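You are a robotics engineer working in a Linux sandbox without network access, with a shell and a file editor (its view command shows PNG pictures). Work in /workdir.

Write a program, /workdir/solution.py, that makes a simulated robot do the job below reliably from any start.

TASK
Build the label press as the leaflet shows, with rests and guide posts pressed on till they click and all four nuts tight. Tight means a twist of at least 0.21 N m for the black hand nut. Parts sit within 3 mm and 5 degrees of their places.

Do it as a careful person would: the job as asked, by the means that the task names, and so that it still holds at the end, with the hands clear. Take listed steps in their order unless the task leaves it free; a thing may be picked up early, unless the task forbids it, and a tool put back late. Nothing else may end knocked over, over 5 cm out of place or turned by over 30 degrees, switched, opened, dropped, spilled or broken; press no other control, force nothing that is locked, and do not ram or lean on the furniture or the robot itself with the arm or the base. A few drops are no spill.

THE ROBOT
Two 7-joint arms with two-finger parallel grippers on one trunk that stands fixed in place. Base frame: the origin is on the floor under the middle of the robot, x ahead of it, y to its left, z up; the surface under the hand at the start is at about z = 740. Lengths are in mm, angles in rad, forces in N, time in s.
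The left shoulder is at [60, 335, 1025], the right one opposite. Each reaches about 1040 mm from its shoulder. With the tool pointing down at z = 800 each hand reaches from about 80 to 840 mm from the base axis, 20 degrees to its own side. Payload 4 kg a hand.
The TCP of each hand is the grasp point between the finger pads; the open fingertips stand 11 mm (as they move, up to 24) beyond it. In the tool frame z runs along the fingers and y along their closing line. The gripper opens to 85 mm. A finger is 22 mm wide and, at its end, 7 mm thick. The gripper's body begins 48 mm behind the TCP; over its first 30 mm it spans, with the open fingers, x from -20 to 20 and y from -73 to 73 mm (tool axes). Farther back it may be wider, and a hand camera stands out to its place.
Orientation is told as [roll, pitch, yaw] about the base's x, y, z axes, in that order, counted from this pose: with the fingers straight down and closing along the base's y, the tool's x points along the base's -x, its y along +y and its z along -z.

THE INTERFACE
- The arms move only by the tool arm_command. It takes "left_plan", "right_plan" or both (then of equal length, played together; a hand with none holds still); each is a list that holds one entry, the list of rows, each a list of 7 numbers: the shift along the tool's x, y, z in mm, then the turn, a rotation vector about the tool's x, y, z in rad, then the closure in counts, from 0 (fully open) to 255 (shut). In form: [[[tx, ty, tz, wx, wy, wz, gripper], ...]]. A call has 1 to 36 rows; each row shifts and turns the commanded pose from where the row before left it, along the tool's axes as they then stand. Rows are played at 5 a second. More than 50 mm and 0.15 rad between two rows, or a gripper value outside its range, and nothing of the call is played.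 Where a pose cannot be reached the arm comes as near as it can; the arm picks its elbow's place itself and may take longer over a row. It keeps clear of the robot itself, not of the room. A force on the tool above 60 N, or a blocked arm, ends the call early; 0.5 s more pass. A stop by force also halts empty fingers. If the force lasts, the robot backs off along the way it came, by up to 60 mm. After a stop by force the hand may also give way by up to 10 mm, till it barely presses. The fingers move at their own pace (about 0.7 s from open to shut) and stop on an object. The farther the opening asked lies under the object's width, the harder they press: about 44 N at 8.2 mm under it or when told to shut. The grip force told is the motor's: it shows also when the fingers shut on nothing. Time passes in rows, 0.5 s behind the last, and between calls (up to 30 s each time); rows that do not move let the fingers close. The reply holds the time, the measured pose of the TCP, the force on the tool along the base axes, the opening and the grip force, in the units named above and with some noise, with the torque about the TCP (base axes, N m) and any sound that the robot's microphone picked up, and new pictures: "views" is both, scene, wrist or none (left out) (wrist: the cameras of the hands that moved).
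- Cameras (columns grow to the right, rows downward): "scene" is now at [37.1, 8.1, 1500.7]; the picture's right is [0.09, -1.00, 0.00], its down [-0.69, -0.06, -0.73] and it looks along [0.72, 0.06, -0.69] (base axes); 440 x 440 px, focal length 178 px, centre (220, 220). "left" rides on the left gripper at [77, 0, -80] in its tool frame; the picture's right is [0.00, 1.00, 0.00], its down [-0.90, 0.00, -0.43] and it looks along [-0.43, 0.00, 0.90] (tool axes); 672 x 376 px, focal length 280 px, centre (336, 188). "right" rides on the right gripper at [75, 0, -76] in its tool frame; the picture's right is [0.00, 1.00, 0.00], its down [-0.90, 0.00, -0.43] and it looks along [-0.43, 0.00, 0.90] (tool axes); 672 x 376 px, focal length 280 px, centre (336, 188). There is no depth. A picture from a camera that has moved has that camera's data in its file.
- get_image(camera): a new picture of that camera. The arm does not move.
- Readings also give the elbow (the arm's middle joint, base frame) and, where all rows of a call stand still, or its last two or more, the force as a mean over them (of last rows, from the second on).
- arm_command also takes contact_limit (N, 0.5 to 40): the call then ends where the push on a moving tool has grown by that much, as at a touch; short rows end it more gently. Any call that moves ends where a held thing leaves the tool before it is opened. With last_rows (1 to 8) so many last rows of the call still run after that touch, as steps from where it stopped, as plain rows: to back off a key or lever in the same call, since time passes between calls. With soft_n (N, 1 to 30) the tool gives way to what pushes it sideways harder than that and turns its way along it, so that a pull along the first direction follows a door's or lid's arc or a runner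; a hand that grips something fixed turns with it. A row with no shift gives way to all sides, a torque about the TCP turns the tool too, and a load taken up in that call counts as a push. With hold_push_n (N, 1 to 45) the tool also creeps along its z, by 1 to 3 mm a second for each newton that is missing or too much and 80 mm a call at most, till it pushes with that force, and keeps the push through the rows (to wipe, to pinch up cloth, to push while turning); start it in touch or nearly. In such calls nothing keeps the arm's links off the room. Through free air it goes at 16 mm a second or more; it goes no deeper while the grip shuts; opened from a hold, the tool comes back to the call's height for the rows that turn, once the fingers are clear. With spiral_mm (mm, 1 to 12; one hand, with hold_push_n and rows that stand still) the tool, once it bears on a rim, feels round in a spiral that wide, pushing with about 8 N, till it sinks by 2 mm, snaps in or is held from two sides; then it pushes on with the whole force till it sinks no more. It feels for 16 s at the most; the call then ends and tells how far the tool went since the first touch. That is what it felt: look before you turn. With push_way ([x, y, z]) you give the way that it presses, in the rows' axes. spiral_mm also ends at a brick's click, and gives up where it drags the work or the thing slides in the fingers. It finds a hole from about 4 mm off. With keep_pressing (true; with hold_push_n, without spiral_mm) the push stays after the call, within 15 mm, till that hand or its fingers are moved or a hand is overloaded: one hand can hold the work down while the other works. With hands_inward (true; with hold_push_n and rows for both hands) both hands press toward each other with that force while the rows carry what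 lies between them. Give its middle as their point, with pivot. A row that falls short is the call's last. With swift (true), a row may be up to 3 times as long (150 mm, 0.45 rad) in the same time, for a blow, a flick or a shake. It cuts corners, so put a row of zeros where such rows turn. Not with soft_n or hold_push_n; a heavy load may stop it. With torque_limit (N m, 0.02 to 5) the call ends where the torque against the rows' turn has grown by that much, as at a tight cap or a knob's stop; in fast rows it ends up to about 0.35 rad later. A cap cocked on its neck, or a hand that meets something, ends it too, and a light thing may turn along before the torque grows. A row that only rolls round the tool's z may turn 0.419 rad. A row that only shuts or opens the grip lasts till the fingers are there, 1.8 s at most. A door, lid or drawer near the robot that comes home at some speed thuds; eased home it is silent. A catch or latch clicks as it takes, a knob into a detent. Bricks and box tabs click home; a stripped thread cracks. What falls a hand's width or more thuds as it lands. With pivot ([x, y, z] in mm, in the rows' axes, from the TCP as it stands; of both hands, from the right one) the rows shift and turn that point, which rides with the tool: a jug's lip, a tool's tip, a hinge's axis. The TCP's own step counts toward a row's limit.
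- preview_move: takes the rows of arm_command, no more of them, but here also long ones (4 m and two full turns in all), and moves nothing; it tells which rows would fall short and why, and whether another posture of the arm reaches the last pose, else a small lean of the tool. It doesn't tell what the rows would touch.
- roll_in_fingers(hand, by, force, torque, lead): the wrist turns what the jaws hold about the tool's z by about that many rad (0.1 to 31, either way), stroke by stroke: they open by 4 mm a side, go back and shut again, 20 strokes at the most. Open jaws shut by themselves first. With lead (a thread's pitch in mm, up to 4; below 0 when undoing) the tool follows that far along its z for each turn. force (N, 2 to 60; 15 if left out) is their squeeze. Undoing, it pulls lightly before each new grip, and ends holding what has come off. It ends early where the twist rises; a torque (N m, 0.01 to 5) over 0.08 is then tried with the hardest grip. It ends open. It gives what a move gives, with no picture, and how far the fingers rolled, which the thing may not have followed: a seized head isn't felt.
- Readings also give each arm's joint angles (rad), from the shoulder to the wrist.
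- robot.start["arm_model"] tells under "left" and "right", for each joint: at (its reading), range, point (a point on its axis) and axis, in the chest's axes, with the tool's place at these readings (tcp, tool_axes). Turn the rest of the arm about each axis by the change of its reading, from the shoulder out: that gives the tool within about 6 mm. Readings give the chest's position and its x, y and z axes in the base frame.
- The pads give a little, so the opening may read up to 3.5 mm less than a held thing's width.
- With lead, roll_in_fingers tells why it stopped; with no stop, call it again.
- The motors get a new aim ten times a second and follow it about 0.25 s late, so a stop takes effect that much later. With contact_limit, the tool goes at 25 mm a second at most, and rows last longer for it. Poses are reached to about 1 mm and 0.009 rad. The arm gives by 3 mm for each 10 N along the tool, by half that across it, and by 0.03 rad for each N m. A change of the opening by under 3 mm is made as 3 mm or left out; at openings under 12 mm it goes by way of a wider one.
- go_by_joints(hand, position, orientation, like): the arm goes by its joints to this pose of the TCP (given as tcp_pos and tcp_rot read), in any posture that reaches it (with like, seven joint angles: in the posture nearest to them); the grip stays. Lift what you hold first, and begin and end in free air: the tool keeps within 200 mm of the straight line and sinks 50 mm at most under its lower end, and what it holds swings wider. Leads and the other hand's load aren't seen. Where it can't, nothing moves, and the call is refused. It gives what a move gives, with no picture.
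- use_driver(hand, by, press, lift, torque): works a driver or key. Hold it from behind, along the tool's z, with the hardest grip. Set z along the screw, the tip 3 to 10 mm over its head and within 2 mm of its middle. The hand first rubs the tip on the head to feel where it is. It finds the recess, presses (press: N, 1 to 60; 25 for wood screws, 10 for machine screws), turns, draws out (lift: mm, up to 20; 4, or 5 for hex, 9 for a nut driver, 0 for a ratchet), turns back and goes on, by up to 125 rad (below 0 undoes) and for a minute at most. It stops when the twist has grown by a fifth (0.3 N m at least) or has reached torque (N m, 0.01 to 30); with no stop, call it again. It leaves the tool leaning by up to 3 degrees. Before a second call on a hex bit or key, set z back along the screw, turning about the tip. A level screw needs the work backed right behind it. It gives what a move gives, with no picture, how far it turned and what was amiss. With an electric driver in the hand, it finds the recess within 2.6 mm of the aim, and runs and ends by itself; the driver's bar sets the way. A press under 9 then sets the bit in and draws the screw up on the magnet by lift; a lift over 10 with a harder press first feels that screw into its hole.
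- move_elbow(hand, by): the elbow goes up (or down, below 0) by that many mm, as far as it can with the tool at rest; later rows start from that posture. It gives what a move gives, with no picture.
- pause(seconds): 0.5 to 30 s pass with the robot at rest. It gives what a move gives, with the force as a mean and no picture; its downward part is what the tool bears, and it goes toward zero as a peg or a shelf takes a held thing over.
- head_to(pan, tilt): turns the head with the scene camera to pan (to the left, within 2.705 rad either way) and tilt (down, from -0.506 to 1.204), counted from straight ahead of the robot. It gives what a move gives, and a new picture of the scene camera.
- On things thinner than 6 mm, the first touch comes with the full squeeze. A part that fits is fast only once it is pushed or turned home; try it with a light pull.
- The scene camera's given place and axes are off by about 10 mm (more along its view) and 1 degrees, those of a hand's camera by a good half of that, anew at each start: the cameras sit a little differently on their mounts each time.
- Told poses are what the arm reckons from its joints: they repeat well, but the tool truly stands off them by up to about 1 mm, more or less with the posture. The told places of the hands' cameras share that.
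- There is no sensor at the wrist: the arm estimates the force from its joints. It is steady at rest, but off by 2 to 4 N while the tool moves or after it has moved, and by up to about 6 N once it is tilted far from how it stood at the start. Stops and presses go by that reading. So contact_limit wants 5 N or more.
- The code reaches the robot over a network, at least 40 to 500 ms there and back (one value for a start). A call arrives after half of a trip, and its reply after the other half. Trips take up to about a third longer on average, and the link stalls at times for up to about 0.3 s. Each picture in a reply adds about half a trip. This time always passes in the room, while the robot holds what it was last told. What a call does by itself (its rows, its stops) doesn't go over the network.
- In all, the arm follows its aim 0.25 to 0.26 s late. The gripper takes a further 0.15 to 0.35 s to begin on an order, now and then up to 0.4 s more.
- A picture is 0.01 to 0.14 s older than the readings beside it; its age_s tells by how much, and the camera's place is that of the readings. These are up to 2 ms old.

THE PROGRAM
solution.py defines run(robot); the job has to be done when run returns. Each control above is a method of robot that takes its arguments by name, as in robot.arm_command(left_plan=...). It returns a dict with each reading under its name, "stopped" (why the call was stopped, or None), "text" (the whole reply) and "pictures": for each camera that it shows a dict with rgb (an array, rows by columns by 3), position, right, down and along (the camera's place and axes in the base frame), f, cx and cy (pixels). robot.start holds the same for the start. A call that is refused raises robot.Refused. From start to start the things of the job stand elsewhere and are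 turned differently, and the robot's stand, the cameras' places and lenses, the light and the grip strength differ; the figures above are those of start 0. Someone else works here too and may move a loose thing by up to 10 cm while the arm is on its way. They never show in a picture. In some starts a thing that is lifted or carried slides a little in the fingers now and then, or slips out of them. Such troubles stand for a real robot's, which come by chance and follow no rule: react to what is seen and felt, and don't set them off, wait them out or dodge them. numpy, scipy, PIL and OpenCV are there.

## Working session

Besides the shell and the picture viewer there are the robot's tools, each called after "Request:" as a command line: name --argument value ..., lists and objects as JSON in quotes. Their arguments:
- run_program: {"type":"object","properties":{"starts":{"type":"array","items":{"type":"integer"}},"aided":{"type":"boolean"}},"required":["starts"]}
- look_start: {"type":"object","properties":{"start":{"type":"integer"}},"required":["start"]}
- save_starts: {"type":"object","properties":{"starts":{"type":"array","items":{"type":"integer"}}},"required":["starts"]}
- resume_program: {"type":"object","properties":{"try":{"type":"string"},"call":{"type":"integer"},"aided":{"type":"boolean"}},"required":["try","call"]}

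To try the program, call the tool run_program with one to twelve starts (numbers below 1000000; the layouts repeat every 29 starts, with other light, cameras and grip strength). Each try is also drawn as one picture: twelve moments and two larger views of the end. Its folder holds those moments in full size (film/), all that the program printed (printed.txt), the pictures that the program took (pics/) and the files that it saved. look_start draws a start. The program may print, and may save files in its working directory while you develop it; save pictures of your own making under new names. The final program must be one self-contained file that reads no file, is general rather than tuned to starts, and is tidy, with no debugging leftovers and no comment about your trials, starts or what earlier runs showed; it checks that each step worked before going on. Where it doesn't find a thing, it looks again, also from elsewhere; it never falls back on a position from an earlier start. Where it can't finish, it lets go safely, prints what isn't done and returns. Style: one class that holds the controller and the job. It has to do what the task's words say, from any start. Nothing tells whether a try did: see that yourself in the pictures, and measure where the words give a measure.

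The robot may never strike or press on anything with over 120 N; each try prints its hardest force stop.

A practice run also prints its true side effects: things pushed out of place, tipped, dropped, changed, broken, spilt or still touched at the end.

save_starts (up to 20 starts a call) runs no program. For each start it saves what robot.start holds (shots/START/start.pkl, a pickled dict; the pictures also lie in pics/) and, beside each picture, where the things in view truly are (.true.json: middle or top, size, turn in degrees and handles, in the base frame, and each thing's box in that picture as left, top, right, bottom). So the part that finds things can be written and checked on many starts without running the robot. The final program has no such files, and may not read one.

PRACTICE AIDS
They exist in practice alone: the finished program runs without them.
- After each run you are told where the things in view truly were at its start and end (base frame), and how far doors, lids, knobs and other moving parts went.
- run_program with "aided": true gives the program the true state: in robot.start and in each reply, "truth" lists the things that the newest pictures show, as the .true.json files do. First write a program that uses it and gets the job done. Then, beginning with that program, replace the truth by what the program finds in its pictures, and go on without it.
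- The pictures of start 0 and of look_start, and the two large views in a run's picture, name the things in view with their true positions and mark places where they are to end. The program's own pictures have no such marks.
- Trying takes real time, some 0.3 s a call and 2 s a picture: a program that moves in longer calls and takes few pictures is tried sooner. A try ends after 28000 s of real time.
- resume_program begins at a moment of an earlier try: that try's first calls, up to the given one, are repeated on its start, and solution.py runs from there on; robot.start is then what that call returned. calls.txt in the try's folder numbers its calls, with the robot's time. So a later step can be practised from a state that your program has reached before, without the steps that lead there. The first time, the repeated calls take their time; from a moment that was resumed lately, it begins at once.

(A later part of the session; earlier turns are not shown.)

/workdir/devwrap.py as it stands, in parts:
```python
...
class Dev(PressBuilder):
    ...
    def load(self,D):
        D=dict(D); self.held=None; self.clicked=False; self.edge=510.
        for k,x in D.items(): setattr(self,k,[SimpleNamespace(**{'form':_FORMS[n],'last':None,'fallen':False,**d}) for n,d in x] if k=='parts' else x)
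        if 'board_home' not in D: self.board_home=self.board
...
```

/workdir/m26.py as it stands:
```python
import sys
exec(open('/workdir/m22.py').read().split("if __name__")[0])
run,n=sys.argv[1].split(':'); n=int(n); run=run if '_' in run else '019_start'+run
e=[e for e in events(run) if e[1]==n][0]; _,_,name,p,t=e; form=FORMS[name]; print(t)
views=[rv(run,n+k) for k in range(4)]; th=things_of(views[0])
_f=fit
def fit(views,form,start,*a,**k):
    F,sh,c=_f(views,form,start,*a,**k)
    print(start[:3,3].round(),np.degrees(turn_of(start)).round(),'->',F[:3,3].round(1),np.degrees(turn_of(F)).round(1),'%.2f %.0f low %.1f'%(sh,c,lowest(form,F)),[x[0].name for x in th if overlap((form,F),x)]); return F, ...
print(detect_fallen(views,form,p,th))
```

Request:
run_program --starts '[126,127,128,129,130,131,132,133]' --aided true

```text
start 126: the program ran to its end; ended at 1721 s after 634 calls; force stops 1, the hardest at 60 N; side effects: none; picture: runs/030_start126/film.png
truly, at the start (base frame, mm): press board middle [760.0, 3.0, 776.0], turned -88.0 degrees; white platen middle [576.0, 235.0, 745.0], turned -76.0 degrees; hinge bar middle [851.0, -324.0, 759.0], turned -93.0 degrees; printing screen middle [791.0, 276.0, 750.0], turned -77.0 degrees; brass strip middle [542.0, 23.0, 745.0], turned -92.0 degrees; blue bearing block middle [766.0, -187.0, 750.0], turned -108.0 degrees; yellow bearing top middle [719.0, -340.0, 747.0], turned -93.0 degrees; blue bearing block middle [752.0, -274.0, 750.0], turned -100.0 degrees; yellow bearing top middle [728.0, -394.0, 747.0], turned -76.0 degrees; red rubber rest middle [581.0, 331.0, 746.0], turned -81.0 degrees; red rubber rest middle [641.0, 390.0, 746.0], turned -68.0 degrees; white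 guide post middle [565.0, 133.0, 755.0], turned -117.0 degrees; white guide post middle [566.0, -188.0, 755.0], turned -112.0 degrees; black hand nut middle [676.0, -180.0, 748.0], turned -99.0 degrees; black hand nut middle [668.0, -288.0, 748.0], turned -69.0 degrees; black hand nut middle [588.0, -315.0, 748.0], turned -57.0 degrees
truly, at the end (base frame, mm): press board middle [776.0, 0.0, 776.0], turned -93.0 degrees; white platen middle [746.0, 2.0, 771.0], turned -93.0 degrees; hinge bar middle [851.0, -324.0, 759.0], turned -93.0 degrees; printing screen middle [791.0, 276.0, 750.0], turned -77.0 degrees; brass strip middle [542.0, 23.0, 745.0], turned -92.0 degrees; blue bearing block middle [766.0, -187.0, 750.0], turned -108.0 degrees; yellow bearing top middle [719.0, -340.0, 747.0], turned -93.0 degrees; blue bearing block middle [752.0, -274.0, 750.0], turned -100.0 degrees; yellow bearing top middle [728.0, -394.0, 747.0], turned -76.0 degrees; red rubber rest middle [684.0, 64.0, 772.0], turned -102.0 degrees; white guide post middle [676.0, 158.0, 749.0], turned 137.0 degrees; white guide post middle [711.0, 109.0, 781.0], turned 163.0 degrees; black hand nut middle [676.0, -180.0, 748.0], turned -99.0 degrees; black hand nut middle [668.0, -288.0, 748.0], turned -69.0 degrees; black hand nut middle [588.0, -315.0, 748.0], turned -57.0 degrees; black hand nut middle [605.0, -398.0, 748.0], turned -85.0 degrees
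TROUBLE step 1 RuntimeError('the white platen slipped out of the fingers')
TROUBLE step 2 RuntimeError('the red rubber rest slipped out of the fingers')
TROUBLE step 4 RuntimeError('the white guide post slipped out of the fingers')
TROUBLE step 5 RuntimeError('the white guide post slipped out of the fingers')
TROUBLE step 5 RuntimeError('a white guide post cannot be found')
TROUBLE step 5 RuntimeError('a white guide post lies where it cannot be gripped')
TROUBLE step 5 RuntimeError('a white guide post lies where it cannot be gripped')
GIVEN UP 'a white guide post lies where it cannot be gripped'
Stopped: 'a white guide post lies where it cannot be gripped'. Not done: fit a white guide post, fit a blue bearing block, fit a blue bearing block, fit a hinge bar, fit a yellow bearing top, fit a yellow bearing top, fit a black hand nut, fit a black hand nut, fit a printing screen, fit a brass strip, fit a black hand nut, fit a black hand nut, slide the press back.
calls 634 t 1720.90

start 127: the program ran to its end; ended at 849 s after 271 calls; force stops 0; side effects: none; picture: runs/030_start127/film.png
truly, at the start (base frame, mm): press board middle [769.0, 0.0, 776.0], turned -86.0 degrees; white platen middle [595.0, 249.0, 745.0], turned -65.0 degrees; hinge bar middle [855.0, -322.0, 759.0], turned -92.0 degrees; printing screen middle [785.0, 339.0, 750.0], turned -79.0 degrees; brass strip middle [545.0, -34.0, 745.0], turned -89.0 degrees; blue bearing block middle [731.0, -208.0, 750.0], turned -67.0 degrees; yellow bearing top middle [721.0, -331.0, 747.0], turned -89.0 degrees; blue bearing block middle [761.0, -271.0, 750.0], turned -70.0 degrees; red rubber rest middle [562.0, 366.0, 746.0], turned -106.0 degrees; red rubber rest middle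 [575.0, 421.0, 746.0], turned -105.0 degrees; white guide post middle [609.0, 75.0, 755.0], turned -82.0 degrees; white guide post middle [566.0, -137.0, 755.0], turned -108.0 degrees; black hand nut middle [654.0, -216.0, 748.0], turned -84.0 degrees; black hand nut middle [602.0, -244.0, 748.0], turned -107.0 degrees; black hand nut middle [593.0, -345.0, 748.0], turned -91.0 degrees; black hand nut middle [616.0, -408.0, 748.0], turned -84.0 degrees
truly, at the end (base frame, mm): press board middle [773.0, 0.0, 776.0], turned -87.0 degrees; white platen middle [742.0, -2.0, 771.0], turned -87.0 degrees; hinge bar middle [855.0, -322.0, 759.0], turned -92.0 degrees; printing screen middle [785.0, 339.0, 750.0], turned -79.0 degrees; brass strip middle [545.0, -34.0, 745.0], turned -89.0 degrees; blue bearing block middle [731.0, -208.0, 750.0], turned -67.0 degrees; yellow bearing top middle [721.0, -331.0, 747.0], turned -89.0 degrees; blue bearing block middle [761.0, -271.0, 750.0], turned -70.0 degrees; yellow bearing top middle [760.0, -421.0, 747.0], turned -101.0 degrees; red rubber rest middle [675.0, 55.0, 772.0], turned -132.0 degrees; red rubber rest middle [642.0, 30.0, 746.0], turned 139.0 degrees; white guide post middle [609.0, 75.0, 755.0], turned -82.0 degrees; white guide post middle [566.0, -137.0, 755.0], turned -108.0 degrees; black hand nut middle [654.0, -216.0, 748.0], turned -84.0 degrees; black hand nut middle [602.0, -244.0, 748.0], turned -107.0 degrees; black hand nut middle [593.0, -345.0, 748.0], turned -91.0 degrees
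TROUBLE step 1 RuntimeError('the white platen slipped out of the fingers')
TROUBLE step 3 RuntimeError('the red rubber rest slipped out of the fingers')
TROUBLE step 3 RuntimeError('a red rubber rest lies where it cannot be gripped')
TROUBLE step 3 RuntimeError('a red rubber rest lies where it cannot be gripped')
GIVEN UP 'a red rubber rest lies where it cannot be gripped'
Stopped: 'a red rubber rest lies where it cannot be gripped'. Not done: fit a red rubber rest, fit a white guide post, fit a white guide post, fit a blue bearing block, fit a blue bearing block, fit a hinge bar, fit a yellow bearing top, fit a yellow bearing top, fit a black hand nut, fit a black hand nut, fit a printing screen, fit a brass strip, fit a black hand nut, fit a black hand nut, slide the press back.
calls 271 t 848.70

start 128: the program ran to its end; ended at 1782 s after 679 calls; force stops 0; side effects: none; picture: runs/030_start128/film.png
truly, at the start (base frame, mm): press board middle [788.0, 5.0, 776.0], turned -90.0 degrees; white platen middle [597.0, 261.0, 745.0], turned -84.0 degrees; hinge bar middle [842.0, -277.0, 759.0], turned -88.0 degrees; printing screen middle [789.0, 302.0, 750.0], turned -92.0 degrees; brass strip middle [604.0, -35.0, 745.0], turned -72.0 degrees; blue bearing block middle [730.0, -195.0, 750.0], turned -114.0 degrees; yellow bearing top middle [759.0, -324.0, 747.0], turned -79.0 degrees; blue bearing block middle [729.0, -264.0, 750.0], turned -87.0 degrees; yellow bearing top middle [716.0, -380.0, 747.0], turned -74.0 degrees; red rubber rest middle [658.0, 238.0, 746.0], turned -120.0 degrees; red rubber rest middle [587.0, 372.0, 746.0], turned -89.0 degrees; white guide post middle [659.0, 185.0, 755.0], turned -79.0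 degrees; white guide post middle [650.0, -164.0, 755.0], turned -109.0 degrees; black hand nut middle [600.0, -199.0, 748.0], turned -71.0 degrees; black hand nut middle [650.0, -274.0, 748.0], turned -108.0 degrees; black hand nut middle [560.0, -314.0, 748.0], turned -95.0 degrees
truly, at the end (base frame, mm): press board middle [607.0, -1.0, 776.0], turned -90.0 degrees; white platen middle [577.0, -1.0, 771.0], turned -90.0 degrees; hinge bar middle [772.0, -84.0, 751.0], turned -101.0 degrees; printing screen middle [789.0, 302.0, 750.0], turned -92.0 degrees; brass strip middle [610.0, 251.0, 745.0], turned -90.0 degrees; blue bearing block middle [693.0, -112.0, 776.0], turned -90.0 degrees; yellow bearing top middle [759.0, -324.0, 747.0], turned -79.0 degrees; blue bearing block middle [693.0, 111.0, 776.0], turned -90.0 degrees; yellow bearing top middle [716.0, -380.0, 747.0], turned -74.0 degrees; white guide post middle [538.0, -106.0, 781.0], turned -93.0 degrees; white guide post middle [537.0, 105.0, 781.0], turned -93.0 degrees; black hand nut middle [600.0, -199.0, 748.0], turned -71.0 degrees; black hand nut middle [650.0, -274.0, 748.0], turned -108.0 degrees; black hand nut middle [560.0, -314.0, 748.0], turned -95.0 degrees; black hand nut middle [624.0, -423.0, 748.0], turned -98.0 degrees
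TROUBLE step 1 RuntimeError('the white platen slipped out of the fingers')
TROUBLE step 2 RuntimeError('the red rubber rest slipped out of the fingers')
TROUBLE step 2 RuntimeError('the red rubber rest is not in the fingers as it should be')
TROUBLE step 2 RuntimeError('the red rubber rest slipped out of the fingers')
TROUBLE step 8 RuntimeError('the hinge bar slipped out of the fingers')
TROUBLE step 8 RuntimeError('the hinge bar slipped out of the fingers')
TROUBLE step 8 RuntimeError('a hinge bar cannot be found')
TROUBLE step 8 RuntimeError('a hinge bar cannot be found')
GIVEN UP 'a hinge bar cannot be found'
Stopped: 'a hinge bar cannot be found'. Not done: fit a hinge bar, fit a yellow bearing top, fit a yellow bearing top, fit a black hand nut, fit a black hand nut, fit a printing screen, fit a brass strip, fit a black hand nut, fit a black hand nut, slide the press back.
calls 679 t 1782.00

start 129: the program ran to its end; ended at 2143 s after 582 calls; force stops 0; side effects: none; picture: runs/030_start129/film.png
truly, at the start (base frame, mm): press board middle [756.0, -17.0, 776.0], turned -88.0 degrees; white platen middle [576.0, 227.0, 745.0], turned -100.0 degrees; hinge bar middle [886.0, -324.0, 759.0], turned -67.0 degrees; printing screen middle [780.0, 291.0, 750.0], turned -98.0 degrees; brass strip middle [568.0, 6.0, 745.0], turned -98.0 degrees; blue bearing block middle [725.0, -195.0, 750.0], turned -72.0 degrees; yellow bearing top middle [739.0, -332.0, 747.0], turned -81.0 degrees; blue bearing block middle [718.0, -279.0, 750.0], turned -96.0 degrees; yellow bearing top middle [760.0, -394.0, 747.0], turned -88.0 degrees; red rubber rest middle [544.0, 311.0, 746.0], turned -79.0 degrees; red rubber rest middle [627.0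, 429.0, 746.0], turned -128.0 degrees; white guide post middle [603.0, 129.0, 755.0], turned -85.0 degrees; white guide post middle [599.0, -136.0, 755.0], turned -74.0 degrees; black hand nut middle [627.0, -214.0, 748.0], turned -109.0 degrees; black hand nut middle [559.0, -189.0, 748.0], turned -83.0 degrees; black hand nut middle [563.0, -334.0, 748.0], turned -87.0 degrees
truly, at the end (base frame, mm): press board middle [754.0, -17.0, 776.0], turned -88.0 degrees; hinge bar middle [826.0, -14.0, 799.0], turned -87.0 degrees; printing screen middle [743.0, -17.0, 788.0], turned -87.0 degrees; brass strip middle [822.0, -14.0, 801.0], turned -87.0 degrees; blue bearing block middle [845.0, -126.0, 776.0], turned -88.0 degrees; yellow bearing top middle [844.0, -125.0, 793.0], turned 93.0 degrees; blue bearing block middle [834.0, 99.0, 776.0], turned -87.0 degrees; yellow bearing top middle [834.0, 99.0, 793.0], turned -87.0 degrees; white guide post middle [689.0, -126.0, 781.0], turned -116.0 degrees; white guide post middle [680.0, 85.0, 781.0], turned -57.0 degrees; black hand nut middle [855.0, 99.0, 808.0], turned -119.0 degrees; black hand nut middle [824.0, -69.0, 814.0], turned -119.0 degrees; black hand nut middle [865.0, -125.0, 808.0], turned -103.0 degrees; black hand nut middle [819.0, 41.0, 814.0], turned -52.0 degrees
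TROUBLE step 5 RuntimeError('the white guide post does not sit in its place')
TROUBLE step 5 RuntimeError('the white guide post slipped out of the fingers')
TROUBLE step 6 RuntimeError('the blue bearing block slipped out of the fingers')
TROUBLE step 7 RuntimeError('the blue bearing block slipped out of the fingers')
TROUBLE step 8 RuntimeError('the hinge bar slipped out of the fingers')
The press is built.
calls 582 t 2142.70

start 130: the program ran to its end; ended at 2004 s after 734 calls; force stops 0; side effects: none; picture: runs/030_start130/film.png
truly, at the start (base frame, mm): press board middle [751.0, -7.0, 776.0], turned -80.0 degrees; white platen middle [612.0, 230.0, 745.0], turned -98.0 degrees; hinge bar middle [856.0, -334.0, 759.0], turned -86.0 degrees; printing screen middle [787.0, 316.0, 750.0], turned -91.0 degrees; brass strip middle [553.0, -9.0, 745.0], turned -79.0 degrees; blue bearing block middle [750.0, -215.0, 750.0], turned -92.0 degrees; yellow bearing top middle [758.0, -313.0, 747.0], turned -80.0 degrees; blue bearing block middle [739.0, -258.0, 750.0], turned -84.0 degrees; yellow bearing top middle [727.0, -421.0, 747.0], turned -89.0 degrees; red rubber rest middle [636.0, 326.0, 746.0], turned -82.0 degrees; red rubber rest middle [639.0, 411.0, 746.0], turned -99.0 degrees; white guide post middle [551.0, 131.0, 755.0], turned -92.0 degrees; white guide post middle [682.0, -211.0, 755.0], turned -81.0 degrees; black hand nut middle [600.0, -212.0, 748.0], turned -67.0 degrees; black hand nut middle [621.0, -264.0, 748.0], turned -83.0 degrees; black hand nut middle [651.0, -316.0, 748.0], turned -81.0 degrees
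truly, at the end (base frame, mm): press board middle [751.0, -7.0, 776.0], turned -80.0 degrees; white platen middle [722.0, -12.0, 771.0], turned -80.0 degrees; hinge bar middle [856.0, -334.0, 759.0], turned -86.0 degrees; printing screen middle [787.0, 316.0, 750.0], turned -91.0 degrees; brass strip middle [553.0, -9.0, 745.0], turned -79.0 degrees; blue bearing block middle [750.0, -215.0, 750.0], turned -92.0 degrees; yellow bearing top middle [758.0, -313.0, 747.0], turned -80.0 degrees; blue bearing block middle [739.0, -258.0, 750.0], turned -84.0 degrees; yellow bearing top middle [727.0, -421.0, 747.0], turned -89.0 degrees; red rubber rest middle [558.0, -501.0, 746.0], turned -104.0 degrees; red rubber rest middle [639.0, 411.0, 746.0], turned -99.0 degrees; white guide post middle [682.0, -211.0, 755.0], turned -81.0 degrees; black hand nut middle [600.0, -212.0, 748.0], turned -67.0 degrees; black hand nut middle [621.0, -264.0, 748.0], turned -83.0 degrees; black hand nut middle [651.0, -316.0, 748.0], turned -81.0 degrees; black hand nut middle [587.0, -397.0, 748.0], turned -105.0 degrees
TROUBLE step 2 RuntimeError('the red rubber rest slipped out of the fingers')
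TROUBLE step 2 RuntimeError('the red rubber rest could not be carried to its place')
TROUBLE step 2 RuntimeError('a part keeps falling over')
TROUBLE step 2 RuntimeError('the red rubber rest slipped out of the fingers')
TROUBLE step 2 RuntimeError('the red rubber rest could not be carried to its place')
GIVEN UP 'the red rubber rest could not be carried to its place'
Stopped: 'the red rubber rest could not be carried to its place'. Not done: fit a red rubber rest, fit a red rubber rest, fit a white guide post, fit a white guide post, fit a blue bearing block, fit a blue bearing block, fit a hinge bar, fit a yellow bearing top, fit a yellow bearing top, fit a black hand nut, fit a black hand nut, fit a printing screen, fit a brass strip, fit a black hand nut, fit a black hand nut, slide the press back.
calls 734 t 2003.50

start 131: the program ran to its end; ended at 2088 s after 595 calls; force stops 0; side effects: none; picture: runs/030_start131/film.png
truly, at the start (base frame, mm): press board middle [793.0, 1.0, 776.0], turned -85.0 degrees; white platen middle [599.0, 243.0, 745.0], turned -63.0 degrees; hinge bar middle [863.0, -347.0, 759.0], turned -75.0 degrees; printing screen middle [796.0, 302.0, 750.0], turned -99.0 degrees; brass strip middle [587.0, -23.0, 745.0], turned -94.0 degrees; blue bearing block middle [761.0, -180.0, 750.0], turned -100.0 degrees; yellow bearing top middle [732.0, -317.0, 747.0], turned -90.0 degrees; blue bearing block middle [752.0, -248.0, 750.0], turned -70.0 degrees; yellow bearing top middle [734.0, -385.0, 747.0], turned -101.0 degrees; red rubber rest middle [570.0, 326.0, 746.0], turned -85.0 degrees; red rubber rest middle [652.0, 356.0, 746.0], turned -112.0 degrees; white guide post middle [542.0, 158.0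, 755.0], turned -110.0 degrees; white guide post middle [634.0, -148.0, 755.0], turned -93.0 degrees; black hand nut middle [596.0, -191.0, 748.0], turned -102.0 degrees; black hand nut middle [668.0, -228.0, 748.0], turned -69.0 degrees; black hand nut middle [601.0, -338.0, 748.0], turned -115.0 degrees
truly, at the end (base frame, mm): press board middle [790.0, 0.0, 776.0], turned -85.0 degrees; hinge bar middle [861.0, 7.0, 799.0], turned -85.0 degrees; printing screen middle [778.0, 0.0, 788.0], turned -85.0 degrees; brass strip middle [857.0, 7.0, 801.0], turned -85.0 degrees; blue bearing block middle [884.0, -104.0, 776.0], turned -85.0 degrees; yellow bearing top middle [864.0, 119.0, 793.0], turned -85.0 degrees; blue bearing block middle [865.0, 119.0, 776.0], turned -85.0 degrees; yellow bearing top middle [884.0, -104.0, 793.0], turned 95.0 degrees; white guide post middle [711.0, 99.0, 781.0], turned -128.0 degrees; white guide post middle [729.0, -111.0, 781.0], turned -86.0 degrees; black hand nut middle [905.0, -103.0, 808.0], turned -128.0 degrees; black hand nut middle [886.0, 120.0, 808.0], turned -65.0 degrees; black hand nut middle [852.0, 62.0, 814.0], turned -46.0 degrees; black hand nut middle [861.0, -48.0, 814.0], turned -51.0 degrees
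TROUBLE step 1 RuntimeError('the white platen slipped out of the fingers')
TROUBLE step 4 RuntimeError('the white guide post slipped out of the fingers')
TROUBLE step 6 RuntimeError('the blue bearing block slipped out of the fingers')
TROUBLE step 8 RuntimeError('the hinge bar slipped out of the fingers')
TROUBLE step 10 RuntimeError('the yellow bearing top slipped out of the fingers')
TROUBLE step 14 RuntimeError('the brass strip slipped out of the fingers')
TROUBLE step 15 RuntimeError('the black hand nut slipped out of the fingers')
The press is built.
calls 595 t 2087.80

start 132: the program ran to its end; ended at 2419 s after 677 calls; force stops 0; side effects: none; picture: runs/030_start132/film.png
truly, at the start (base frame, mm): press board middle [759.0, -3.0, 776.0], turned -77.0 degrees; white platen middle [631.0, 246.0, 745.0], turned -84.0 degrees; hinge bar middle [836.0, -310.0, 759.0], turned -96.0 degrees; printing screen middle [783.0, 272.0, 750.0], turned -89.0 degrees; brass strip middle [541.0, 33.0, 745.0], turned -89.0 degrees; blue bearing block middle [723.0, -190.0, 750.0], turned -93.0 degrees; yellow bearing top middle [747.0, -331.0, 747.0], turned -114.0 degrees; blue bearing block middle [734.0, -269.0, 750.0], turned -80.0 degrees; red rubber rest middle [548.0, 256.0, 746.0], turned -63.0 degrees; red rubber rest middle [656.0, 392.0, 746.0], turned -76.0 degrees; white guide post middle [578.0, 81.0, 755.0], turned -101.0 degrees; white guide post middle [556.0, -115.0, 755.0], turned -113.0 degrees; black hand nut middle [654.0, -212.0, 748.0], turned -77.0 degrees; black hand nut middle [626.0, -280.0, 748.0], turned -75.0 degrees; black hand nut middle [562.0, -281.0, 748.0], turned -113.0 degrees; black hand nut middle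 [623.0, -421.0, 748.0], turned -57.0 degrees
truly, at the end (base frame, mm): press board middle [783.0, 12.0, 776.0], turned -75.0 degrees; hinge bar middle [852.0, 31.0, 799.0], turned -75.0 degrees; printing screen middle [772.0, 9.0, 788.0], turned -75.0 degrees; brass strip middle [848.0, 30.0, 801.0], turned -75.0 degrees; blue bearing block middle [894.0, -75.0, 776.0], turned -75.0 degrees; yellow bearing top middle [894.0, -74.0, 793.0], turned -75.0 degrees; blue bearing block middle [837.0, 142.0, 776.0], turned -75.0 degrees; yellow bearing top middle [836.0, 141.0, 793.0], turned -75.0 degrees; white guide post middle [742.0, -107.0, 781.0], turned -105.0 degrees; white guide post middle [689.0, 97.0, 781.0], turned -95.0 degrees; black hand nut middle [834.0, 83.0, 814.0], turned 178.0 degrees; black hand nut middle [914.0, -70.0, 808.0], turned -68.0 degrees; black hand nut middle [857.0, 147.0, 808.0], turned -98.0 degrees; black hand nut middle [862.0, -24.0, 814.0], turned -27.0 degrees
TROUBLE step 0 RuntimeError('the left camera could not be calibrated')
TROUBLE step 4 RuntimeError('the white guide post slipped out of the fingers')
TROUBLE step 9 RuntimeError('the yellow bearing top slipped out of the fingers')
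TROUBLE step 11 RuntimeError('the black hand nut slipped out of the fingers')
TROUBLE step 14 RuntimeError('the brass strip slipped out of the fingers')
TROUBLE step 15 RuntimeError('the black hand nut slipped out of the fingers')
The press is built.
calls 677 t 2418.70

start 133: the program ran to its end; ended at 2820 s after 926 calls; force stops 0; side effects: none; picture: runs/030_start133/film.png
truly, at the start (base frame, mm): press board middle [735.0, -22.0, 776.0], turned -90.0 degrees; white platen middle [597.0, 250.0, 745.0], turned -81.0 degrees; hinge bar middle [873.0, -308.0, 759.0], turned -75.0 degrees; printing screen middle [792.0, 307.0, 750.0], turned -90.0 degrees; brass strip middle [545.0, 17.0, 745.0], turned -86.0 degrees; blue bearing block middle [727.0, -197.0, 750.0], turned -82.0 degrees; yellow bearing top middle [720.0, -332.0, 747.0], turned -85.0 degrees; blue bearing block middle [758.0, -268.0, 750.0], turned -114.0 degrees; yellow bearing top middle [727.0, -393.0, 747.0], turned -76.0 degrees; red rubber rest middle [594.0, 372.0, 746.0], turned -123.0 degrees; white guide post middle [556.0, 161.0, 755.0], turned -60.0 degrees; white guide post middle [661.0, -204.0, 755.0], turned -115.0 degrees; black hand nut middle [598.0, -193.0, 748.0], turned -103.0 degrees; black hand nut middle [654.0, -275.0, 748.0], turned -93.0 degrees; black hand nut middle [582.0, -288.0, 748.0], turned -74.0 degrees; black hand nut middle [612.0, -378.0, 748.0], turned -103.0 degrees
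truly, at the end (base frame, mm): press board middle [732.0, -22.0, 776.0], turned -90.0 degrees; hinge bar middle [804.0, -21.0, 799.0], turned -89.0 degrees; printing screen middle [721.0, -21.0, 788.0], turned -90.0 degrees; brass strip middle [799.0, -22.0, 801.0], turned -90.0 degrees; blue bearing block middle [816.0, 91.0, 776.0], turned -90.0 degrees; yellow bearing top middle [816.0, 91.0, 793.0], turned -90.0 degrees; blue bearing block middle [818.0, -133.0, 776.0], turned -90.0 degrees; yellow bearing top middle [818.0, -133.0, 793.0], turned -90.0 degrees; white guide post middle [662.0, 84.0, 781.0], turned -83.0 degrees; white guide post middle [662.0, -127.0, 781.0], turned -118.0 degrees; black hand nut middle [838.0, -133.0, 808.0], turned 2.0 degrees; black hand nut middle [838.0, 91.0, 808.0], turned -69.0 degrees; black hand nut middle [799.0, -76.0, 814.0], turned -75.0 degrees; black hand nut middle [798.0, 34.0, 814.0], turned -18.0 degrees
TROUBLE step 4 RuntimeError('the white guide post slipped out of the fingers')
TROUBLE step 5 RuntimeError('the white guide post slipped out of the fingers')
TROUBLE step 6 RuntimeError('the blue bearing block slipped out of the fingers')
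TROUBLE step 7 RuntimeError('the blue bearing block slipped out of the fingers')
TROUBLE step 8 RuntimeError('the hinge bar slipped out of the fingers')
TROUBLE step 10 RuntimeError('the yellow bearing top slipped out of the fingers')
TROUBLE step 11 RuntimeError('the black hand nut slipped out of the fingers')
TROUBLE step 13 RuntimeError('the printing screen slipped out of the fingers')
TROUBLE step 15 RuntimeError('the black hand nut slipped out of the fingers')
TROUBLE step 15 RuntimeError('a black hand nut cannot be found')
TROUBLE step 16 RuntimeError('the black hand nut slipped out of the fingers')
The press is built.
calls 926 t 2820.10
```

```bash
cd /workdir && cat /tmp/m22_all.txt; cat ev.py lg.sh; python3 ev.py 030_start127 40 | cut -c1-220
```

```text
BAD 020_start114 v335 post   true ([627.0, 50.0, 781.0], 0) None 6s
BAD 020_start116 v428 nut    true None got [696.  69. 780.] tilt 90 share 0.63 6s
144 of 146 min share [0.58, 0.62, 0.63, 0.71, 0.71, 0.72, 0.72, 0.72]
# recovery events of a run with the truth beside each close look
import sys,re,pickle,numpy as np
run=sys.argv[1]; N=int(sys.argv[2]) if len(sys.argv)>2 else 30; n=0
skip=int(sys.argv[3]) if len(sys.argv)>3 else 0
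def tr(view,name,near):
    for k in (1,0,2,3,-1):
        try: T=pickle.load(open(f'/workdir/runs/{run}/view_{view+k}.pkl','rb'))['truth']
        except Exception: continue
        T=[t for t in (T or []) if t['name']==name and np.hypot(*(np.array(t['centre'][:2])-near))<90]
        if T: return [(t['centre'],t['yaw'],t['tilt']) for t in T]
for l in open(f'/workdir/runs/{run}/log.txt'):
    l=l.rstrip()
    if l.startswith(('INJECT','closely','stand_up','put_down','TROUBLE','picked False')):
        if l.startswith('TROUBLE') and 'slipped' in l: continue
        if l.startswith('closely'):
            m=re.match(r'closely (.*) \[\s*(\S+)\s+(\S+).*views (\d+) -> (.*) cpu',l)
            l=f'closely {m[1].split()[-1]} v{m[4]} at {float(m[2]):.0f},{float(m[3]):.0f} -> {m[5]}  TRUE {tr(int(m[4]),m[1],np.array([float(m[2]),float(m[3])]))}'
        n+=1
        if n>skip: print(l[:190])
        if n>=N+skip: break
#!/bin/bash
# compact log: lg.sh RUN  (drops plain moves)
sed -e "s/the force on the tool changed by as much as was asked; the commanded pose now lies on the row's line, as far along as the tool got/CONTACT/" -e 's/ T \[[^]]*\]//' /workdir/runs/$1/log.txt | grep -v '^    \|^  File\|^Traceback'
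INJECT white platen row 16 of 22
closely platen v20 at 731,-11 -> <733.0 -1.2 772.2 | -0.2 -13.5 4.0>  TRUE [([732.0, 0.0, 777.0], -86.0, 13)]
stand_up white platen <733.0 -1.2 772.2 | -0.2 -13.5 4.0>
put_down white platen <610.0 250.0 746.7 | -0.2 -13.5 10.0> left w 56.65 tool <607.1 258.6 765.3 | -179.9 -34.6 -80.0>
closely platen v26 at 607,253 -> <607.7 252.1 740.0 | 0.0 0.0 -170.2>  TRUE [([608.0, 251.0, 745.0], -80.0, 0)]
picked False
closely platen v32 at 626,312 -> <622.7 329.9 740.0 | 0.0 0.0 -170.3>  TRUE [([623.0, 329.0, 745.0], -80.0, 0)]
INJECT red rubber rest row 19 of 30
closely rest v45 at 638,32 -> <637.7 32.6 740.0 | 0.0 0.0 53.6>  TRUE [([670.0, 54.0, 772.0], -132.0, 0), ([637.0, 31.0, 746.0], 125.0, 0)]
stand_up red rubber rest <637.7 32.6 740.0 | 0.0 0.0 53.6>
closely rest v50 at 639,32 -> <638.7 32.0 740.0 | 0.0 -0.0 48.9>  TRUE [([671.0, 54.0, 772.0], -132.0, 0), ([638.0, 31.0, 746.0], 134.0, 0)]
stand_up red rubber rest <638.7 32.0 740.0 | 0.0 -0.0 48.9>
closely rest v55 at 640,32 -> <640.1 31.1 740.0 | -0.0 0.0 26.3>  TRUE [([672.0, 55.0, 772.0], -132.0, 0), ([640.0, 30.0, 746.0], 133.0, 0)]
stand_up red rubber rest <640.1 31.1 740.0 | -0.0 0.0 26.3>
TROUBLE step 3 RuntimeError('a red rubber rest lies where it cannot be gripped')
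closely rest v61 at 640,32 -> <639.9 31.0 740.0 | 0.0 0.0 92.7>  TRUE [([672.0, 55.0, 772.0], -132.0, 0), ([640.0, 30.0, 746.0], 133.0, 0)]
stand_up red rubber rest <639.9 31.0 740.0 | 0.0 0.0 92.7>
closely rest v66 at 640,32 -> <640.4 31.7 740.0 | -0.0 0.0 62.1>  TRUE [([673.0, 55.0, 772.0], -132.0, 0), ([640.0, 30.0, 746.0], 134.0, 0)]
stand_up red rubber rest <640.4 31.7 740.0 | -0.0 0.0 62.1>
closely rest v71 at 640,33 -> <641.3 31.9 740.0 | -0.0 0.0 112.0>  TRUE [([674.0, 55.0, 772.0], -132.0, 0), ([641.0, 31.0, 746.0], 141.0, 0)]
stand_up red rubber rest <641.3 31.9 740.0 | -0.0 0.0 112.0>
closely rest v76 at 642,32 -> <642.6 30.9 740.0 | 0.0 0.0 46.6>  TRUE [([675.0, 55.0, 772.0], -132.0, 0), ([642.0, 30.0, 746.0], 139.0, 0)]
stand_up red rubber rest <642.6 30.9 740.0 | 0.0 0.0 46.6>
TROUBLE step 3 RuntimeError('a red rubber rest lies where it cannot be gripped')
```

```bash
cd /workdir && ./lg.sh 030_start127 | awk '/closely red rubber rest.*views 45/{f=1} f{print; n++} n>26{exit}' | cut -c1-250
```

```text
closely red rubber rest [637.5  31.5 750. ] views 45 -> <637.7 32.6 740.0 | 0.0 0.0 53.6> cpu 4.88
found <637.7 32.6 740.0 | 0.0 0.0 53.6>
stand_up red rubber rest <637.7 32.6 740.0 | 0.0 0.0 53.6>
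  #158 423.3 l 19 [617.   31.8 840.7] hd 0 err [-0.  -0.8 -0.8] [-0.1  0.4  0.2] F [-0.8, 0.2, 2.5] op 84.8/0.0 J [ 1.2  0.9  0.7  1.9 -0.7 -0.2 -0.2] 
  #159 425.2 l 4 [616.9  32.7 807. ] hd 0 err [-0.1  0.1  0.5] [-0.1 -0.1  0.1] F [-0.7, 0.6, 1.7] op 32.0/0.0 J [ 1.2  0.9  0.6  1.9 -0.7 -0.3 -0.2] 
  #160 428.3 l 12 [617.6  32.7 766.7] hd -0 err [0.6 0.1 0.2] [-0.1 -0.1 -0.2] F [-0.8, -0.2, -0.9] op 32.0/0.0 J [ 1.1  1.   0.6  1.9 -0.6 -0.3 -0.3] 
  touch 10 left 0.23
  #161 429.9 l 1 [615.2  30.8 769.2] hd -0 err [-1.8 -1.8  2.7] [ 0.1 -0.1 -0.3] F [-6.6, 2.6, 3.9] op 0.0/35.3 J [ 1.1  1.   0.6  1.9 -0.6 -0.3 -0.3] 
  #162 431.6 l 1 [615.   30.7 768.8] hd -0 err [-2.  -1.9  2.3] [ 0.2 -0.1 -0.3] F [-1.0, 0.4, -0.9] op 32.0/0.0 J [ 1.1  1.   0.6  1.9 -0.6 -0.3 -0.3] 
  #163 433.2 l 5 [617.4  32.3 841.8] hd -0 err [ 0.4 -0.3  0.3] [ 0.1 -0.1 -0.2] F [-2.0, 0.8, -1.7] op 32.0/0.0 J [ 1.2  0.9  0.7  1.9 -0.6 -0.2 -0.3] 
  #164 437.9 l 20 [493.  529.3 981.7] hd -0 err [ 3.  -0.7  1.7] [ 0.2 -0.1 -0.2] F [0.2, -2.0, -0.5] op 32.0/0.0 J [-0.7  0.2 -0.1  1.9 -0.4  0.6  0.8] 
  #165 439.0 l go_by_joints [490.  529.9 980.2] hd -0 err [ 0.  -0.1  0.2] [ 0.3 -0.2 -0.2] F [1.7, -0.3, -1.4] op 32.0/0.1 J [-0.7  0.2 -0.2  1.9 -0.3  0.6  0.8] 
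find red rubber rest [637.7   32.59 740.  ] fallen True
  #166 442.6 l 15 [607.7  46.  926.3] hd -23 err [ 1.2 -0.1  1.1] [-0.3  0.2  0.4] F [-0.2, -0.9, -0.3] op 85.2/0.0 J [ 0.4  0.6 -0.1  1.6  0.2  0.6 -0.2] 
  #167 view 49 left
  #168 445.2 l 8 [609.7  47.5 866.6] hd -27 err [ 1.3 -0.3  1.4] [-0.1  0.3  0.5] F [-0.4, 0.2, 2.1] op 85.2/0.0 J [ 0.4  0.7 -0.1  1.7  0.2  0.4 -0.1] 
  #169 view 50 left
  #170 449.8 l 19 [644.  119.1 848.7] hd -92 err [0.7 0.1 0.7] [-0.4  0.4  0.3] F [0.8, 3.3, 1.0] op 85.2/0.1 J [-0.6  1.5 -1.3  1.2  0.4  1.   1.4] 
  #171 view 51 left
  #172 454.8 l 21 [655.8  24.3 870.5] hd -28 err [1.4 0.6 1.5] [-0.5  0.1 -0. ] F [0.8, 1.0, -0.8] op 85.2/0.0 J [ 0.3  1.1 -0.4  0.7  0.4  1.4 -0.1] 
  #173 view 52 left
  #174 459.9 l 21 [571. -22. 850.] hd 37 err [ 1.8 -0.6  2. ] [-0.1  0.3  0.1] F [-0.5, -0.4, 0.2] op 85.2/0.1 J [ 1.3  1.1  0.5  1.3  0.6  1.  -2. ] 
  #175 view 53 left
  #176 466.0 l 21 [489.  529.8 979.8] hd 0 err [-1.  -0.2 -0.2] [-0.2  0.1  0.3] F [2.2, -0.7, -0.1] op 85.2/0.0 J [-1.2  0.3 -0.8  1.9  0.1  0.6  0.5] 
  #177 468.4 l go_by_joints [489.7 529.5 980. ] hd -0 err [-0.3 -0.5  0. ] [ 0.   0.  -0.3] F [-0.4, -0.5, -1.6] op 85.2/0.1 J [-0.7  0.2 -0.2  1.9 -0.3  0.6  0.8] 
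closely red rubber rest [639.   31.5 750. ] views 50 -> <638.7 32.0 740.0 | 0.0 -0.0 48.9> cpu 4.49
found <638.7 32.0 740.0 | 0.0 -0.0 48.9>
```

```bash
cd /workdir && python3 ev.py 030_start126 24 8| cut -c1-220; echo; python3 ev.py 030_start130 24 | cut -c1-220
```

```text
put_down white guide post <610.0 -225.0 740.0 | 0.0 0.0 -156.2> right w 18.96 tool <623.3 -225.0 770.3 | 180.0 24.9 0.2>
closely post v51 at 612,-225 -> <611.2 -224.7 740.0 | 0.0 -0.0 -136.6>  TRUE [([611.0, -226.0, 755.0], 150.0, 0)]
INJECT white guide post row 10 of 22
closely post v61 at 620,33 -> <624.8 24.8 749.5 | 90.0 -40.4 -158.2>  TRUE [([619.0, 39.0, 750.0], -159.0, 90)]
stand_up white guide post <624.8 24.8 749.5 | 90.0 -40.4 -158.2>
closely post v66 at 626,42 -> <629.3 33.6 749.4 | 90.0 -73.9 -175.3>  TRUE [([628.0, 49.0, 749.0], -176.0, 90), ([687.0, 106.0, 781.0], 168.0, 0)]
stand_up white guide post <629.3 33.6 749.4 | 90.0 -73.9 -175.3>
closely post v71 at 628,63 -> <632.7 54.1 749.5 | -90.0 -86.2 3.8>  TRUE [([631.0, 69.0, 749.0], -176.0, 90), ([690.0, 107.0, 781.0], 167.0, 0)]
stand_up white guide post <632.7 54.1 749.5 | -90.0 -86.2 3.8>
closely post v76 at 633,82 -> None  TRUE [([635.0, 89.0, 749.0], -170.0, 90), ([696.0, 108.0, 781.0], 166.0, 0)]
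closely post v80 at 711,117 -> None  TRUE [([635.0, 89.0, 749.0], -170.0, 90), ([696.0, 108.0, 781.0], 166.0, 0)]
closely post v84 at 633,54 -> None  TRUE [([635.0, 89.0, 749.0], -170.0, 90), ([696.0, 108.0, 781.0], 166.0, 0)]
closely post v90 at 699,-110 -> None  TRUE None
closely post v95 at 764,204 -> None  TRUE None
closely post v99 at 860,228 -> None  TRUE None
closely post v104 at 825,-66 -> None  TRUE None
closely post v108 at 826,10 -> None  TRUE None
closely post v114 at 762,285 -> None  TRUE None
closely post v118 at 764,234 -> None  TRUE None
closely post v124 at 858,-436 -> None  TRUE None
TROUBLE step 5 RuntimeError('a white guide post cannot be found')
closely post v134 at 633,81 -> <637.5 73.8 749.4 | -90.0 82.1 10.0>  TRUE [([635.0, 89.0, 749.0], -170.0, 90), ([696.0, 108.0, 781.0], 166.0, 0)]
stand_up white guide post <637.5 73.8 749.4 | -90.0 82.1 10.0>
closely post v139 at 634,92 -> <638.7 83.4 749.5 | -90.0 -84.1 7.5>  TRUE [([636.0, 99.0, 749.0], -173.0, 90), ([700.0, 108.0, 781.0], 166.0, 0)]

INJECT red rubber rest row 18 of 22
closely rest v24 at 636,8 -> <637.2 9.3 777.1 | -180.0 0.0 -99.4>  TRUE [([637.0, 11.0, 772.0], 51.0, 180)]
stand_up red rubber rest <637.2 9.3 777.1 | -180.0 0.0 -99.4>
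put_down red rubber rest <560.0 -325.0 749.0 | 90.0 -39.4 -90.0> right w 17.88 tool <571.7 -325.2 769.8 | 179.7 25.1 -0.1>
closely rest v30 at 555,-320 -> <549.2 -318.4 749.0 | 90.0 86.1 87.7>  TRUE [([555.0, -319.0, 749.0], -92.0, 90)]
stand_up red rubber rest <549.2 -318.4 749.0 | 90.0 86.1 87.7>
put_down red rubber rest <560.0 -325.0 740.0 | -0.0 0.0 3.9> right w 17.95 tool <539.9 -325.1 762.7 | 179.5 -65.0 0.4>
TROUBLE step 2 RuntimeError('the red rubber rest could not be carried to its place')
put_down red rubber rest <560.0 -500.0 745.8 | 3.8 39.7 5.5> right w 17.95 tool <559.1 -500.3 776.1 | -179.8 -25.1 0.0>
closely rest v37 at 558,-501 -> <557.9 -501.0 751.6 | 180.0 0.0 9.0>  TRUE [([557.0, -502.0, 746.0], -14.0, 180)]
stand_up red rubber rest <557.9 -501.0 751.6 | 180.0 0.0 9.0>
put_down red rubber rest <610.0 325.0 749.0 | -90.0 21.0 90.0> left w 17.94 tool <622.0 325.8 768.9 | 180.0 25.0 0.3>
closely rest v43 at 606,326 -> <599.7 325.7 749.0 | 90.0 -29.0 85.8>  TRUE [([604.0, 327.0, 749.0], 86.0, 90)]
stand_up red rubber rest <599.7 325.7 749.0 | 90.0 -29.0 85.8>
put_down red rubber rest <610.0 325.0 740.0 | 0.0 0.0 119.0> left w 17.96 tool <589.6 325.9 762.7 | 179.9 -65.1 0.2>
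closely rest v49 at 612,326 -> <611.6 325.0 751.6 | 180.0 0.0 60.0>  TRUE [([610.0, 326.0, 746.0], 45.0, 180), ([639.0, 411.0, 746.0], -99.0, 0)]
stand_up red rubber rest <611.6 325.0 751.6 | 180.0 0.0 60.0>
put_down red rubber rest <610.0 325.0 749.0 | -90.0 30.0 90.0> left w 17.98 tool <620.4 325.2 769.4 | 180.0 24.6 -0.0>
closely rest v55 at 606,322 -> <599.5 323.1 749.0 | 90.0 -46.4 91.8>  TRUE [([604.0, 325.0, 749.0], 92.0, 90)]
stand_up red rubber rest <599.5 323.1 749.0 | 90.0 -46.4 91.8>
put_down red rubber rest <610.0 325.0 740.0 | 0.0 0.0 136.4> left w 17.98 tool <589.6 325.2 762.1 | 179.8 -64.9 0.0>
closely rest v61 at 612,324 -> <611.6 323.5 751.6 | -180.0 0.0 -128.2>  TRUE [([610.0, 325.0, 746.0], 46.0, 180)]
stand_up red rubber rest <611.6 323.5 751.6 | -180.0 0.0 -128.2>
put_down red rubber rest <610.0 325.0 749.0 | 90.0 -38.2 -90.0> left w 17.92 tool <620.4 325.3 769.2 | -179.9 25.1 0.1>
```

```bash
cd /workdir && python3 ev.py 030_start128 30 | cut -c1-200; python3 - <<'EOF'
import pickle
st=pickle.load(open('/workdir/shots/0/start.pkl','rb'))
for j in st['arm_model']['left']['joints'] if 'joints' in st['arm_model']['left'] else []: print(j)
EOF
./lg.sh 030_start130 | grep -A6 "put_down red rubber rest <560.0 -325.0 740" | cut -c1-330 | head -8
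```

```text
INJECT white platen row 21 of 24
closely platen v20 at 764,-1 -> <757.9 5.0 765.5 | 0.0 0.0 -179.8>  TRUE [([758.0, 5.0, 771.0], -90.0, 0)]
INJECT red rubber rest row 15 of 23
closely rest v30 at 681,108 -> <680.6 105.7 765.5 | 0.0 0.0 -88.8>  TRUE [([680.0, 106.0, 772.0], -114.0, 0)]
TROUBLE step 2 RuntimeError('the red rubber rest is not in the fingers as it should be')
put_down red rubber rest <610.0 100.0 740.0 | 0.2 0.2 -89.8> right w 18 tool <605.7 98.6 768.8 | -179.8 -25.5 29.9>
closely rest v39 at 612,102 -> <612.0 101.9 740.0 | 0.0 -0.0 -77.6>  TRUE [([612.0, 102.0, 746.0], -112.0, 0)]
INJECT red rubber rest row 11 of 14
closely rest v46 at 704,50 -> <699.1 56.6 774.5 | -90.0 -40.2 -144.7>  TRUE [([702.0, 52.0, 775.0], -146.0, 90)]
stand_up red rubber rest <699.1 56.6 774.5 | -90.0 -40.2 -144.7>
put_down red rubber rest <610.0 325.0 749.0 | -90.0 -40.2 -90.0> left w 17.85 tool <601.0 325.2 766.6 | -179.7 -49.9 -0.1>
closely rest v52 at 618,326 -> <611.4 325.5 749.0 | -90.0 9.5 -90.3>  TRUE [([616.0, 326.0, 749.0], -91.0, 90)]
stand_up red rubber rest <611.4 325.5 749.0 | -90.0 9.5 -90.3>
put_down red rubber rest <610.0 325.0 740.0 | -0.0 0.0 -80.5> left w 17.87 tool <589.8 324.3 762.5 | 179.4 -65.1 0.4>
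closely rest v58 at 610,324 -> <610.6 323.3 740.0 | -0.0 0.0 -32.4>  TRUE [([610.0, 324.0, 746.0], -74.0, 0)]
put_down brass strip <610.0 250.0 740.0 | 0.0 0.0 0.0> left w 19 tool <609.4 254.5 770.2 | 179.8 -24.9 -89.9>
closely bar v88 at 843,-228 -> <842.8 -268.6 740.8 | 0.3 1.1 2.5>  TRUE [([843.0, -269.0, 759.0], -87.0, 0)]
INJECT hinge bar row 13 of 24
closely bar v95 at 774,-54 -> <768.0 -64.4 761.2 | -179.9 88.6 169.2>  TRUE [([776.0, -85.0, 751.0], -101.0, 132)]
stand_up hinge bar <768.0 -64.4 761.2 | -179.9 88.6 169.2>
closely bar v100 at 766,-78 -> None  TRUE [([772.0, -84.0, 751.0], -101.0, 132)]
closely bar v104 at 774,-42 -> None  TRUE [([772.0, -84.0, 751.0], -101.0, 132)]
closely bar v108 at 758,-115 -> None  TRUE [([772.0, -84.0, 751.0], -101.0, 132)]
closely bar v114 at 754,-159 -> None  TRUE [([772.0, -84.0, 751.0], -101.0, 132)]
closely bar v119 at 782,7 -> None  TRUE None
closely bar v123 at 741,35 -> None  TRUE None
closely bar v128 at 624,68 -> None  TRUE None
closely bar v132 at 592,47 -> None  TRUE None
closely bar v136 at 547,51 -> None  TRUE None
closely bar v143 at 758,286 -> None  TRUE None
put_down red rubber rest <560.0 -325.0 740.0 | -0.0 0.0 3.9> right w 17.95 tool <539.9 -325.1 762.7 | 179.5 -65.0 0.4>
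  #102 261.7 r 22 [ 544.4 -324.9  784.1] hd -0 err [4.5 0.2 7.4] [ 0.1  9.7 -0.4] F [1.1, -2.0, -2.2] op 15.6/21.6 J [-0.4  1.1 -0.6  2.5 -0.2 -1.4  0.5] right hand out of reach, approached as far as the arm can: row 17 (row 17: joint 4 at its end (1 is at the shoulder); short by 3.0 mm and 0.105 rad)
  #103 264.6 r 14 [ 545.2 -324.6  806.4] hd -0 err [  55.2  205.4 -173.6] [ -0.3 -30.2  -0.1] F [0.1, -1.3, -1.8] op 15.6/21.6 J [-0.8  1.8 -1.5  2.5 -0.4 -1.8  1.6] right hand out of reach, approached as far as the arm can: row 2 (row 2: joint 4 at its end (1 is at the shoulder); short by 21.0 mm and 0.0 rad)
  #104 272.4 r go_by_joints [ 490.2 -529.9  979.9] hd 0 err [ -55.  -205.3  173.5] [ 0.5 30.1  0.2] F [1.0, -1.7, -2.0] op 15.6/22.0 J [-0.7  0.2 -0.2  1.9 -0.3  0.6  0.8] 
TROUBLE step 2 RuntimeError('the red rubber rest could not be carried to its place')
RuntimeError: the red rubber rest could not be carried to its place

--
```

```bash
cd /workdir && OMP_NUM_THREADS=1 python3 m26.py 030_start130:43 | awk '{ for(i=1;i<=NF;i++) if($i=="low") print $(i-2), $0 }' | sort -r | head -24 | cut -c1-150; cat m23.py; python3 m23.py 030_start130:43 030_start130:55 030_start126:76
```

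```text
0.86 [611. 325. 748.] [ 90. -58. -97.] -> [611.3 324.9 747.6] [ 91.6 -54.7 -94.7] 0.86 264 low 738.6 []
0.86 [611. 325. 748.] [ 88. -56. -99.] -> [611.3 324.9 747.6] [ 91.6 -54.6 -94.7] 0.86 264 low 738.6 []
0.86 [611. 325. 747.] [-51. -78.  45.] -> [611.4 324.9 747.5] [-50.2 -78.7  44.6] 0.86 266 low 738.5 []
0.86 [611. 325. 747.] [-25. -87.  20.] -> [611.4 324.9 747.5] [-25.3 -87.3  19.3] 0.86 266 low 738.4 []
0.86 [611. 325. 747.] [-24. -85.  21.] -> [611.4 324.9 747.5] [-25.3 -87.2  19.3] 0.86 266 low 738.4 []
0.86 [611. 324. 748.] [ 125.  -13. -126.] -> [611.4 324.9 747.5] [ 125.5  -11.7 -125.5] 0.86 266 low 738.5 []
0.86 [611. 324. 747.] [ 123.  -12. -128.] -> [611.4 324.9 747.5] [ 125.5  -11.7 -125.5] 0.86 266 low 738.5 []
0.86 [602. 326. 749.] [91. 49. 87.] -> [599.6 325.7 747.6] [91.7 49.6 86.5] 0.86 277 low 738.5 []
0.86 [600. 328. 750.] [91. 49. 87.] -> [599.7 325.7 747.5] [91.5 49.5 86.7] 0.86 280 low 738.4 []
0.86 [600. 327. 747.] [91. 49. 87.] -> [599.6 325.7 747.5] [91.5 49.5 86.7] 0.86 279 low 738.4 []
0.86 [600. 326. 749.] [91. 49. 87.] -> [599.7 325.7 747.5] [91.5 49.5 86.7] 0.86 279 low 738.4 []
0.86 [600. 326. 747.] [91. 49. 87.] -> [599.7 325.7 747.5] [91.4 49.7 86.6] 0.86 279 low 738.4 []
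0.86 [600. 325. 751.] [91. 49. 87.] -> [599.7 325.7 747.6] [91.5 49.5 86.7] 0.86 279 low 738.5 []
0.86 [599. 324. 748.] [91. 49. 87.] -> [599.7 325.7 747.5] [91.5 49.5 86.7] 0.86 279 low 738.4 []
0.86 [597. 326. 749.] [91. 49. 87.] -> [599.6 325.7 747.5] [91.5 49.5 86.7] 0.86 279 low 738.4 []
0.85 [611. 325. 747.] [-49. -76.  45.] -> [611.4 324.9 747.5] [-50.2 -78.7  44.6] 0.85 266 low 738.5 []
0.85 [600. 326. 748.] [-40.  85. -51.] -> [599.6 325.7 747.5] [-42.6  84.2 -48.1] 0.85 279 low 738.5 []
0.85 [600. 326. 747.] [93. 51. 85.] -> [599.6 325.7 747.5] [91.4 49.7 86.5] 0.85 279 low 738.4 []
0.85 [600. 326. 747.] [111.  26. 110.] -> [599.7 325.7 747.5] [111.4  24.1 108.2] 0.85 279 low 738.4 []
0.85 [600. 325. 748.] [-2. 92. -9.] -> [599.7 325.7 747.5] [-2.1 90.7 -8.6] 0.85 279 low 738.5 []
0.85 [600. 325. 748.] [-2. 90. -9.] -> [599.7 325.7 747.5] [-2.1 90.7 -8.6] 0.85 280 low 738.5 []
0.84 [600. 326. 747.] [113.  26. 108.] -> [599.6 325.7 747.5] [111.4  24.  108.2] 0.84 279 low 738.4 []
0.83 [600. 326. 748.] [-42.  88. -50.] -> [599.5 325.7 747.5] [-42.8  85.1 -48. ] 0.83 279 low 738.3 []
0.59 [605. 324. 742.] [-7.  2. -4.] -> [604.5 325.1 738.8] [-2.  10.2 -5.1] 0.59 147 low 737.2 []
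import sys
exec(open('/workdir/m22.py').read().split("if __name__")[0])
ims=[]
for a in sys.argv[1:]:
    run,n=a.split(':'); n=int(n); run=run if '_' in run else '019_start'+run
    e=[e for e in events(run) if e[1]==n][0]; _,_,name,p,t=e; form=FORMS[name]
    views=[rv(run,n+k) for k in range(4)]; th=things_of(views[0])
    R=likely_poses(views,form,p,th); F=detect_fallen(views,form,p,th)
    c=t['centre'] if t else p; r=max(25,1.7*radius_of(form))
    for v in views: ims.append(zoom(v,c,r,220,[(form,F)] if F is not None else []))
    for k in (0,2):
        v=SimpleNamespace(**vars(views[k])); v.rgb=np.dstack([(stray_colour(v,form,th)*160).astype(np.uint8)]*3)
        ims.append(zoom(v,c,r,220,[(form,R[0])] if R else []))
sheet(ims,6)Traceback (most recent call last):
  File "/workdir/m23.py", line 6, in <module>
    e=[e for e in events(run) if e[1]==n][0]; _,_,name,p,t=e; form=FORMS[name]
      ~~~~~~~~~~~~~~~~~~~~~~~~~~~~~~~~~~~^^^
IndexError: list index out of range
```

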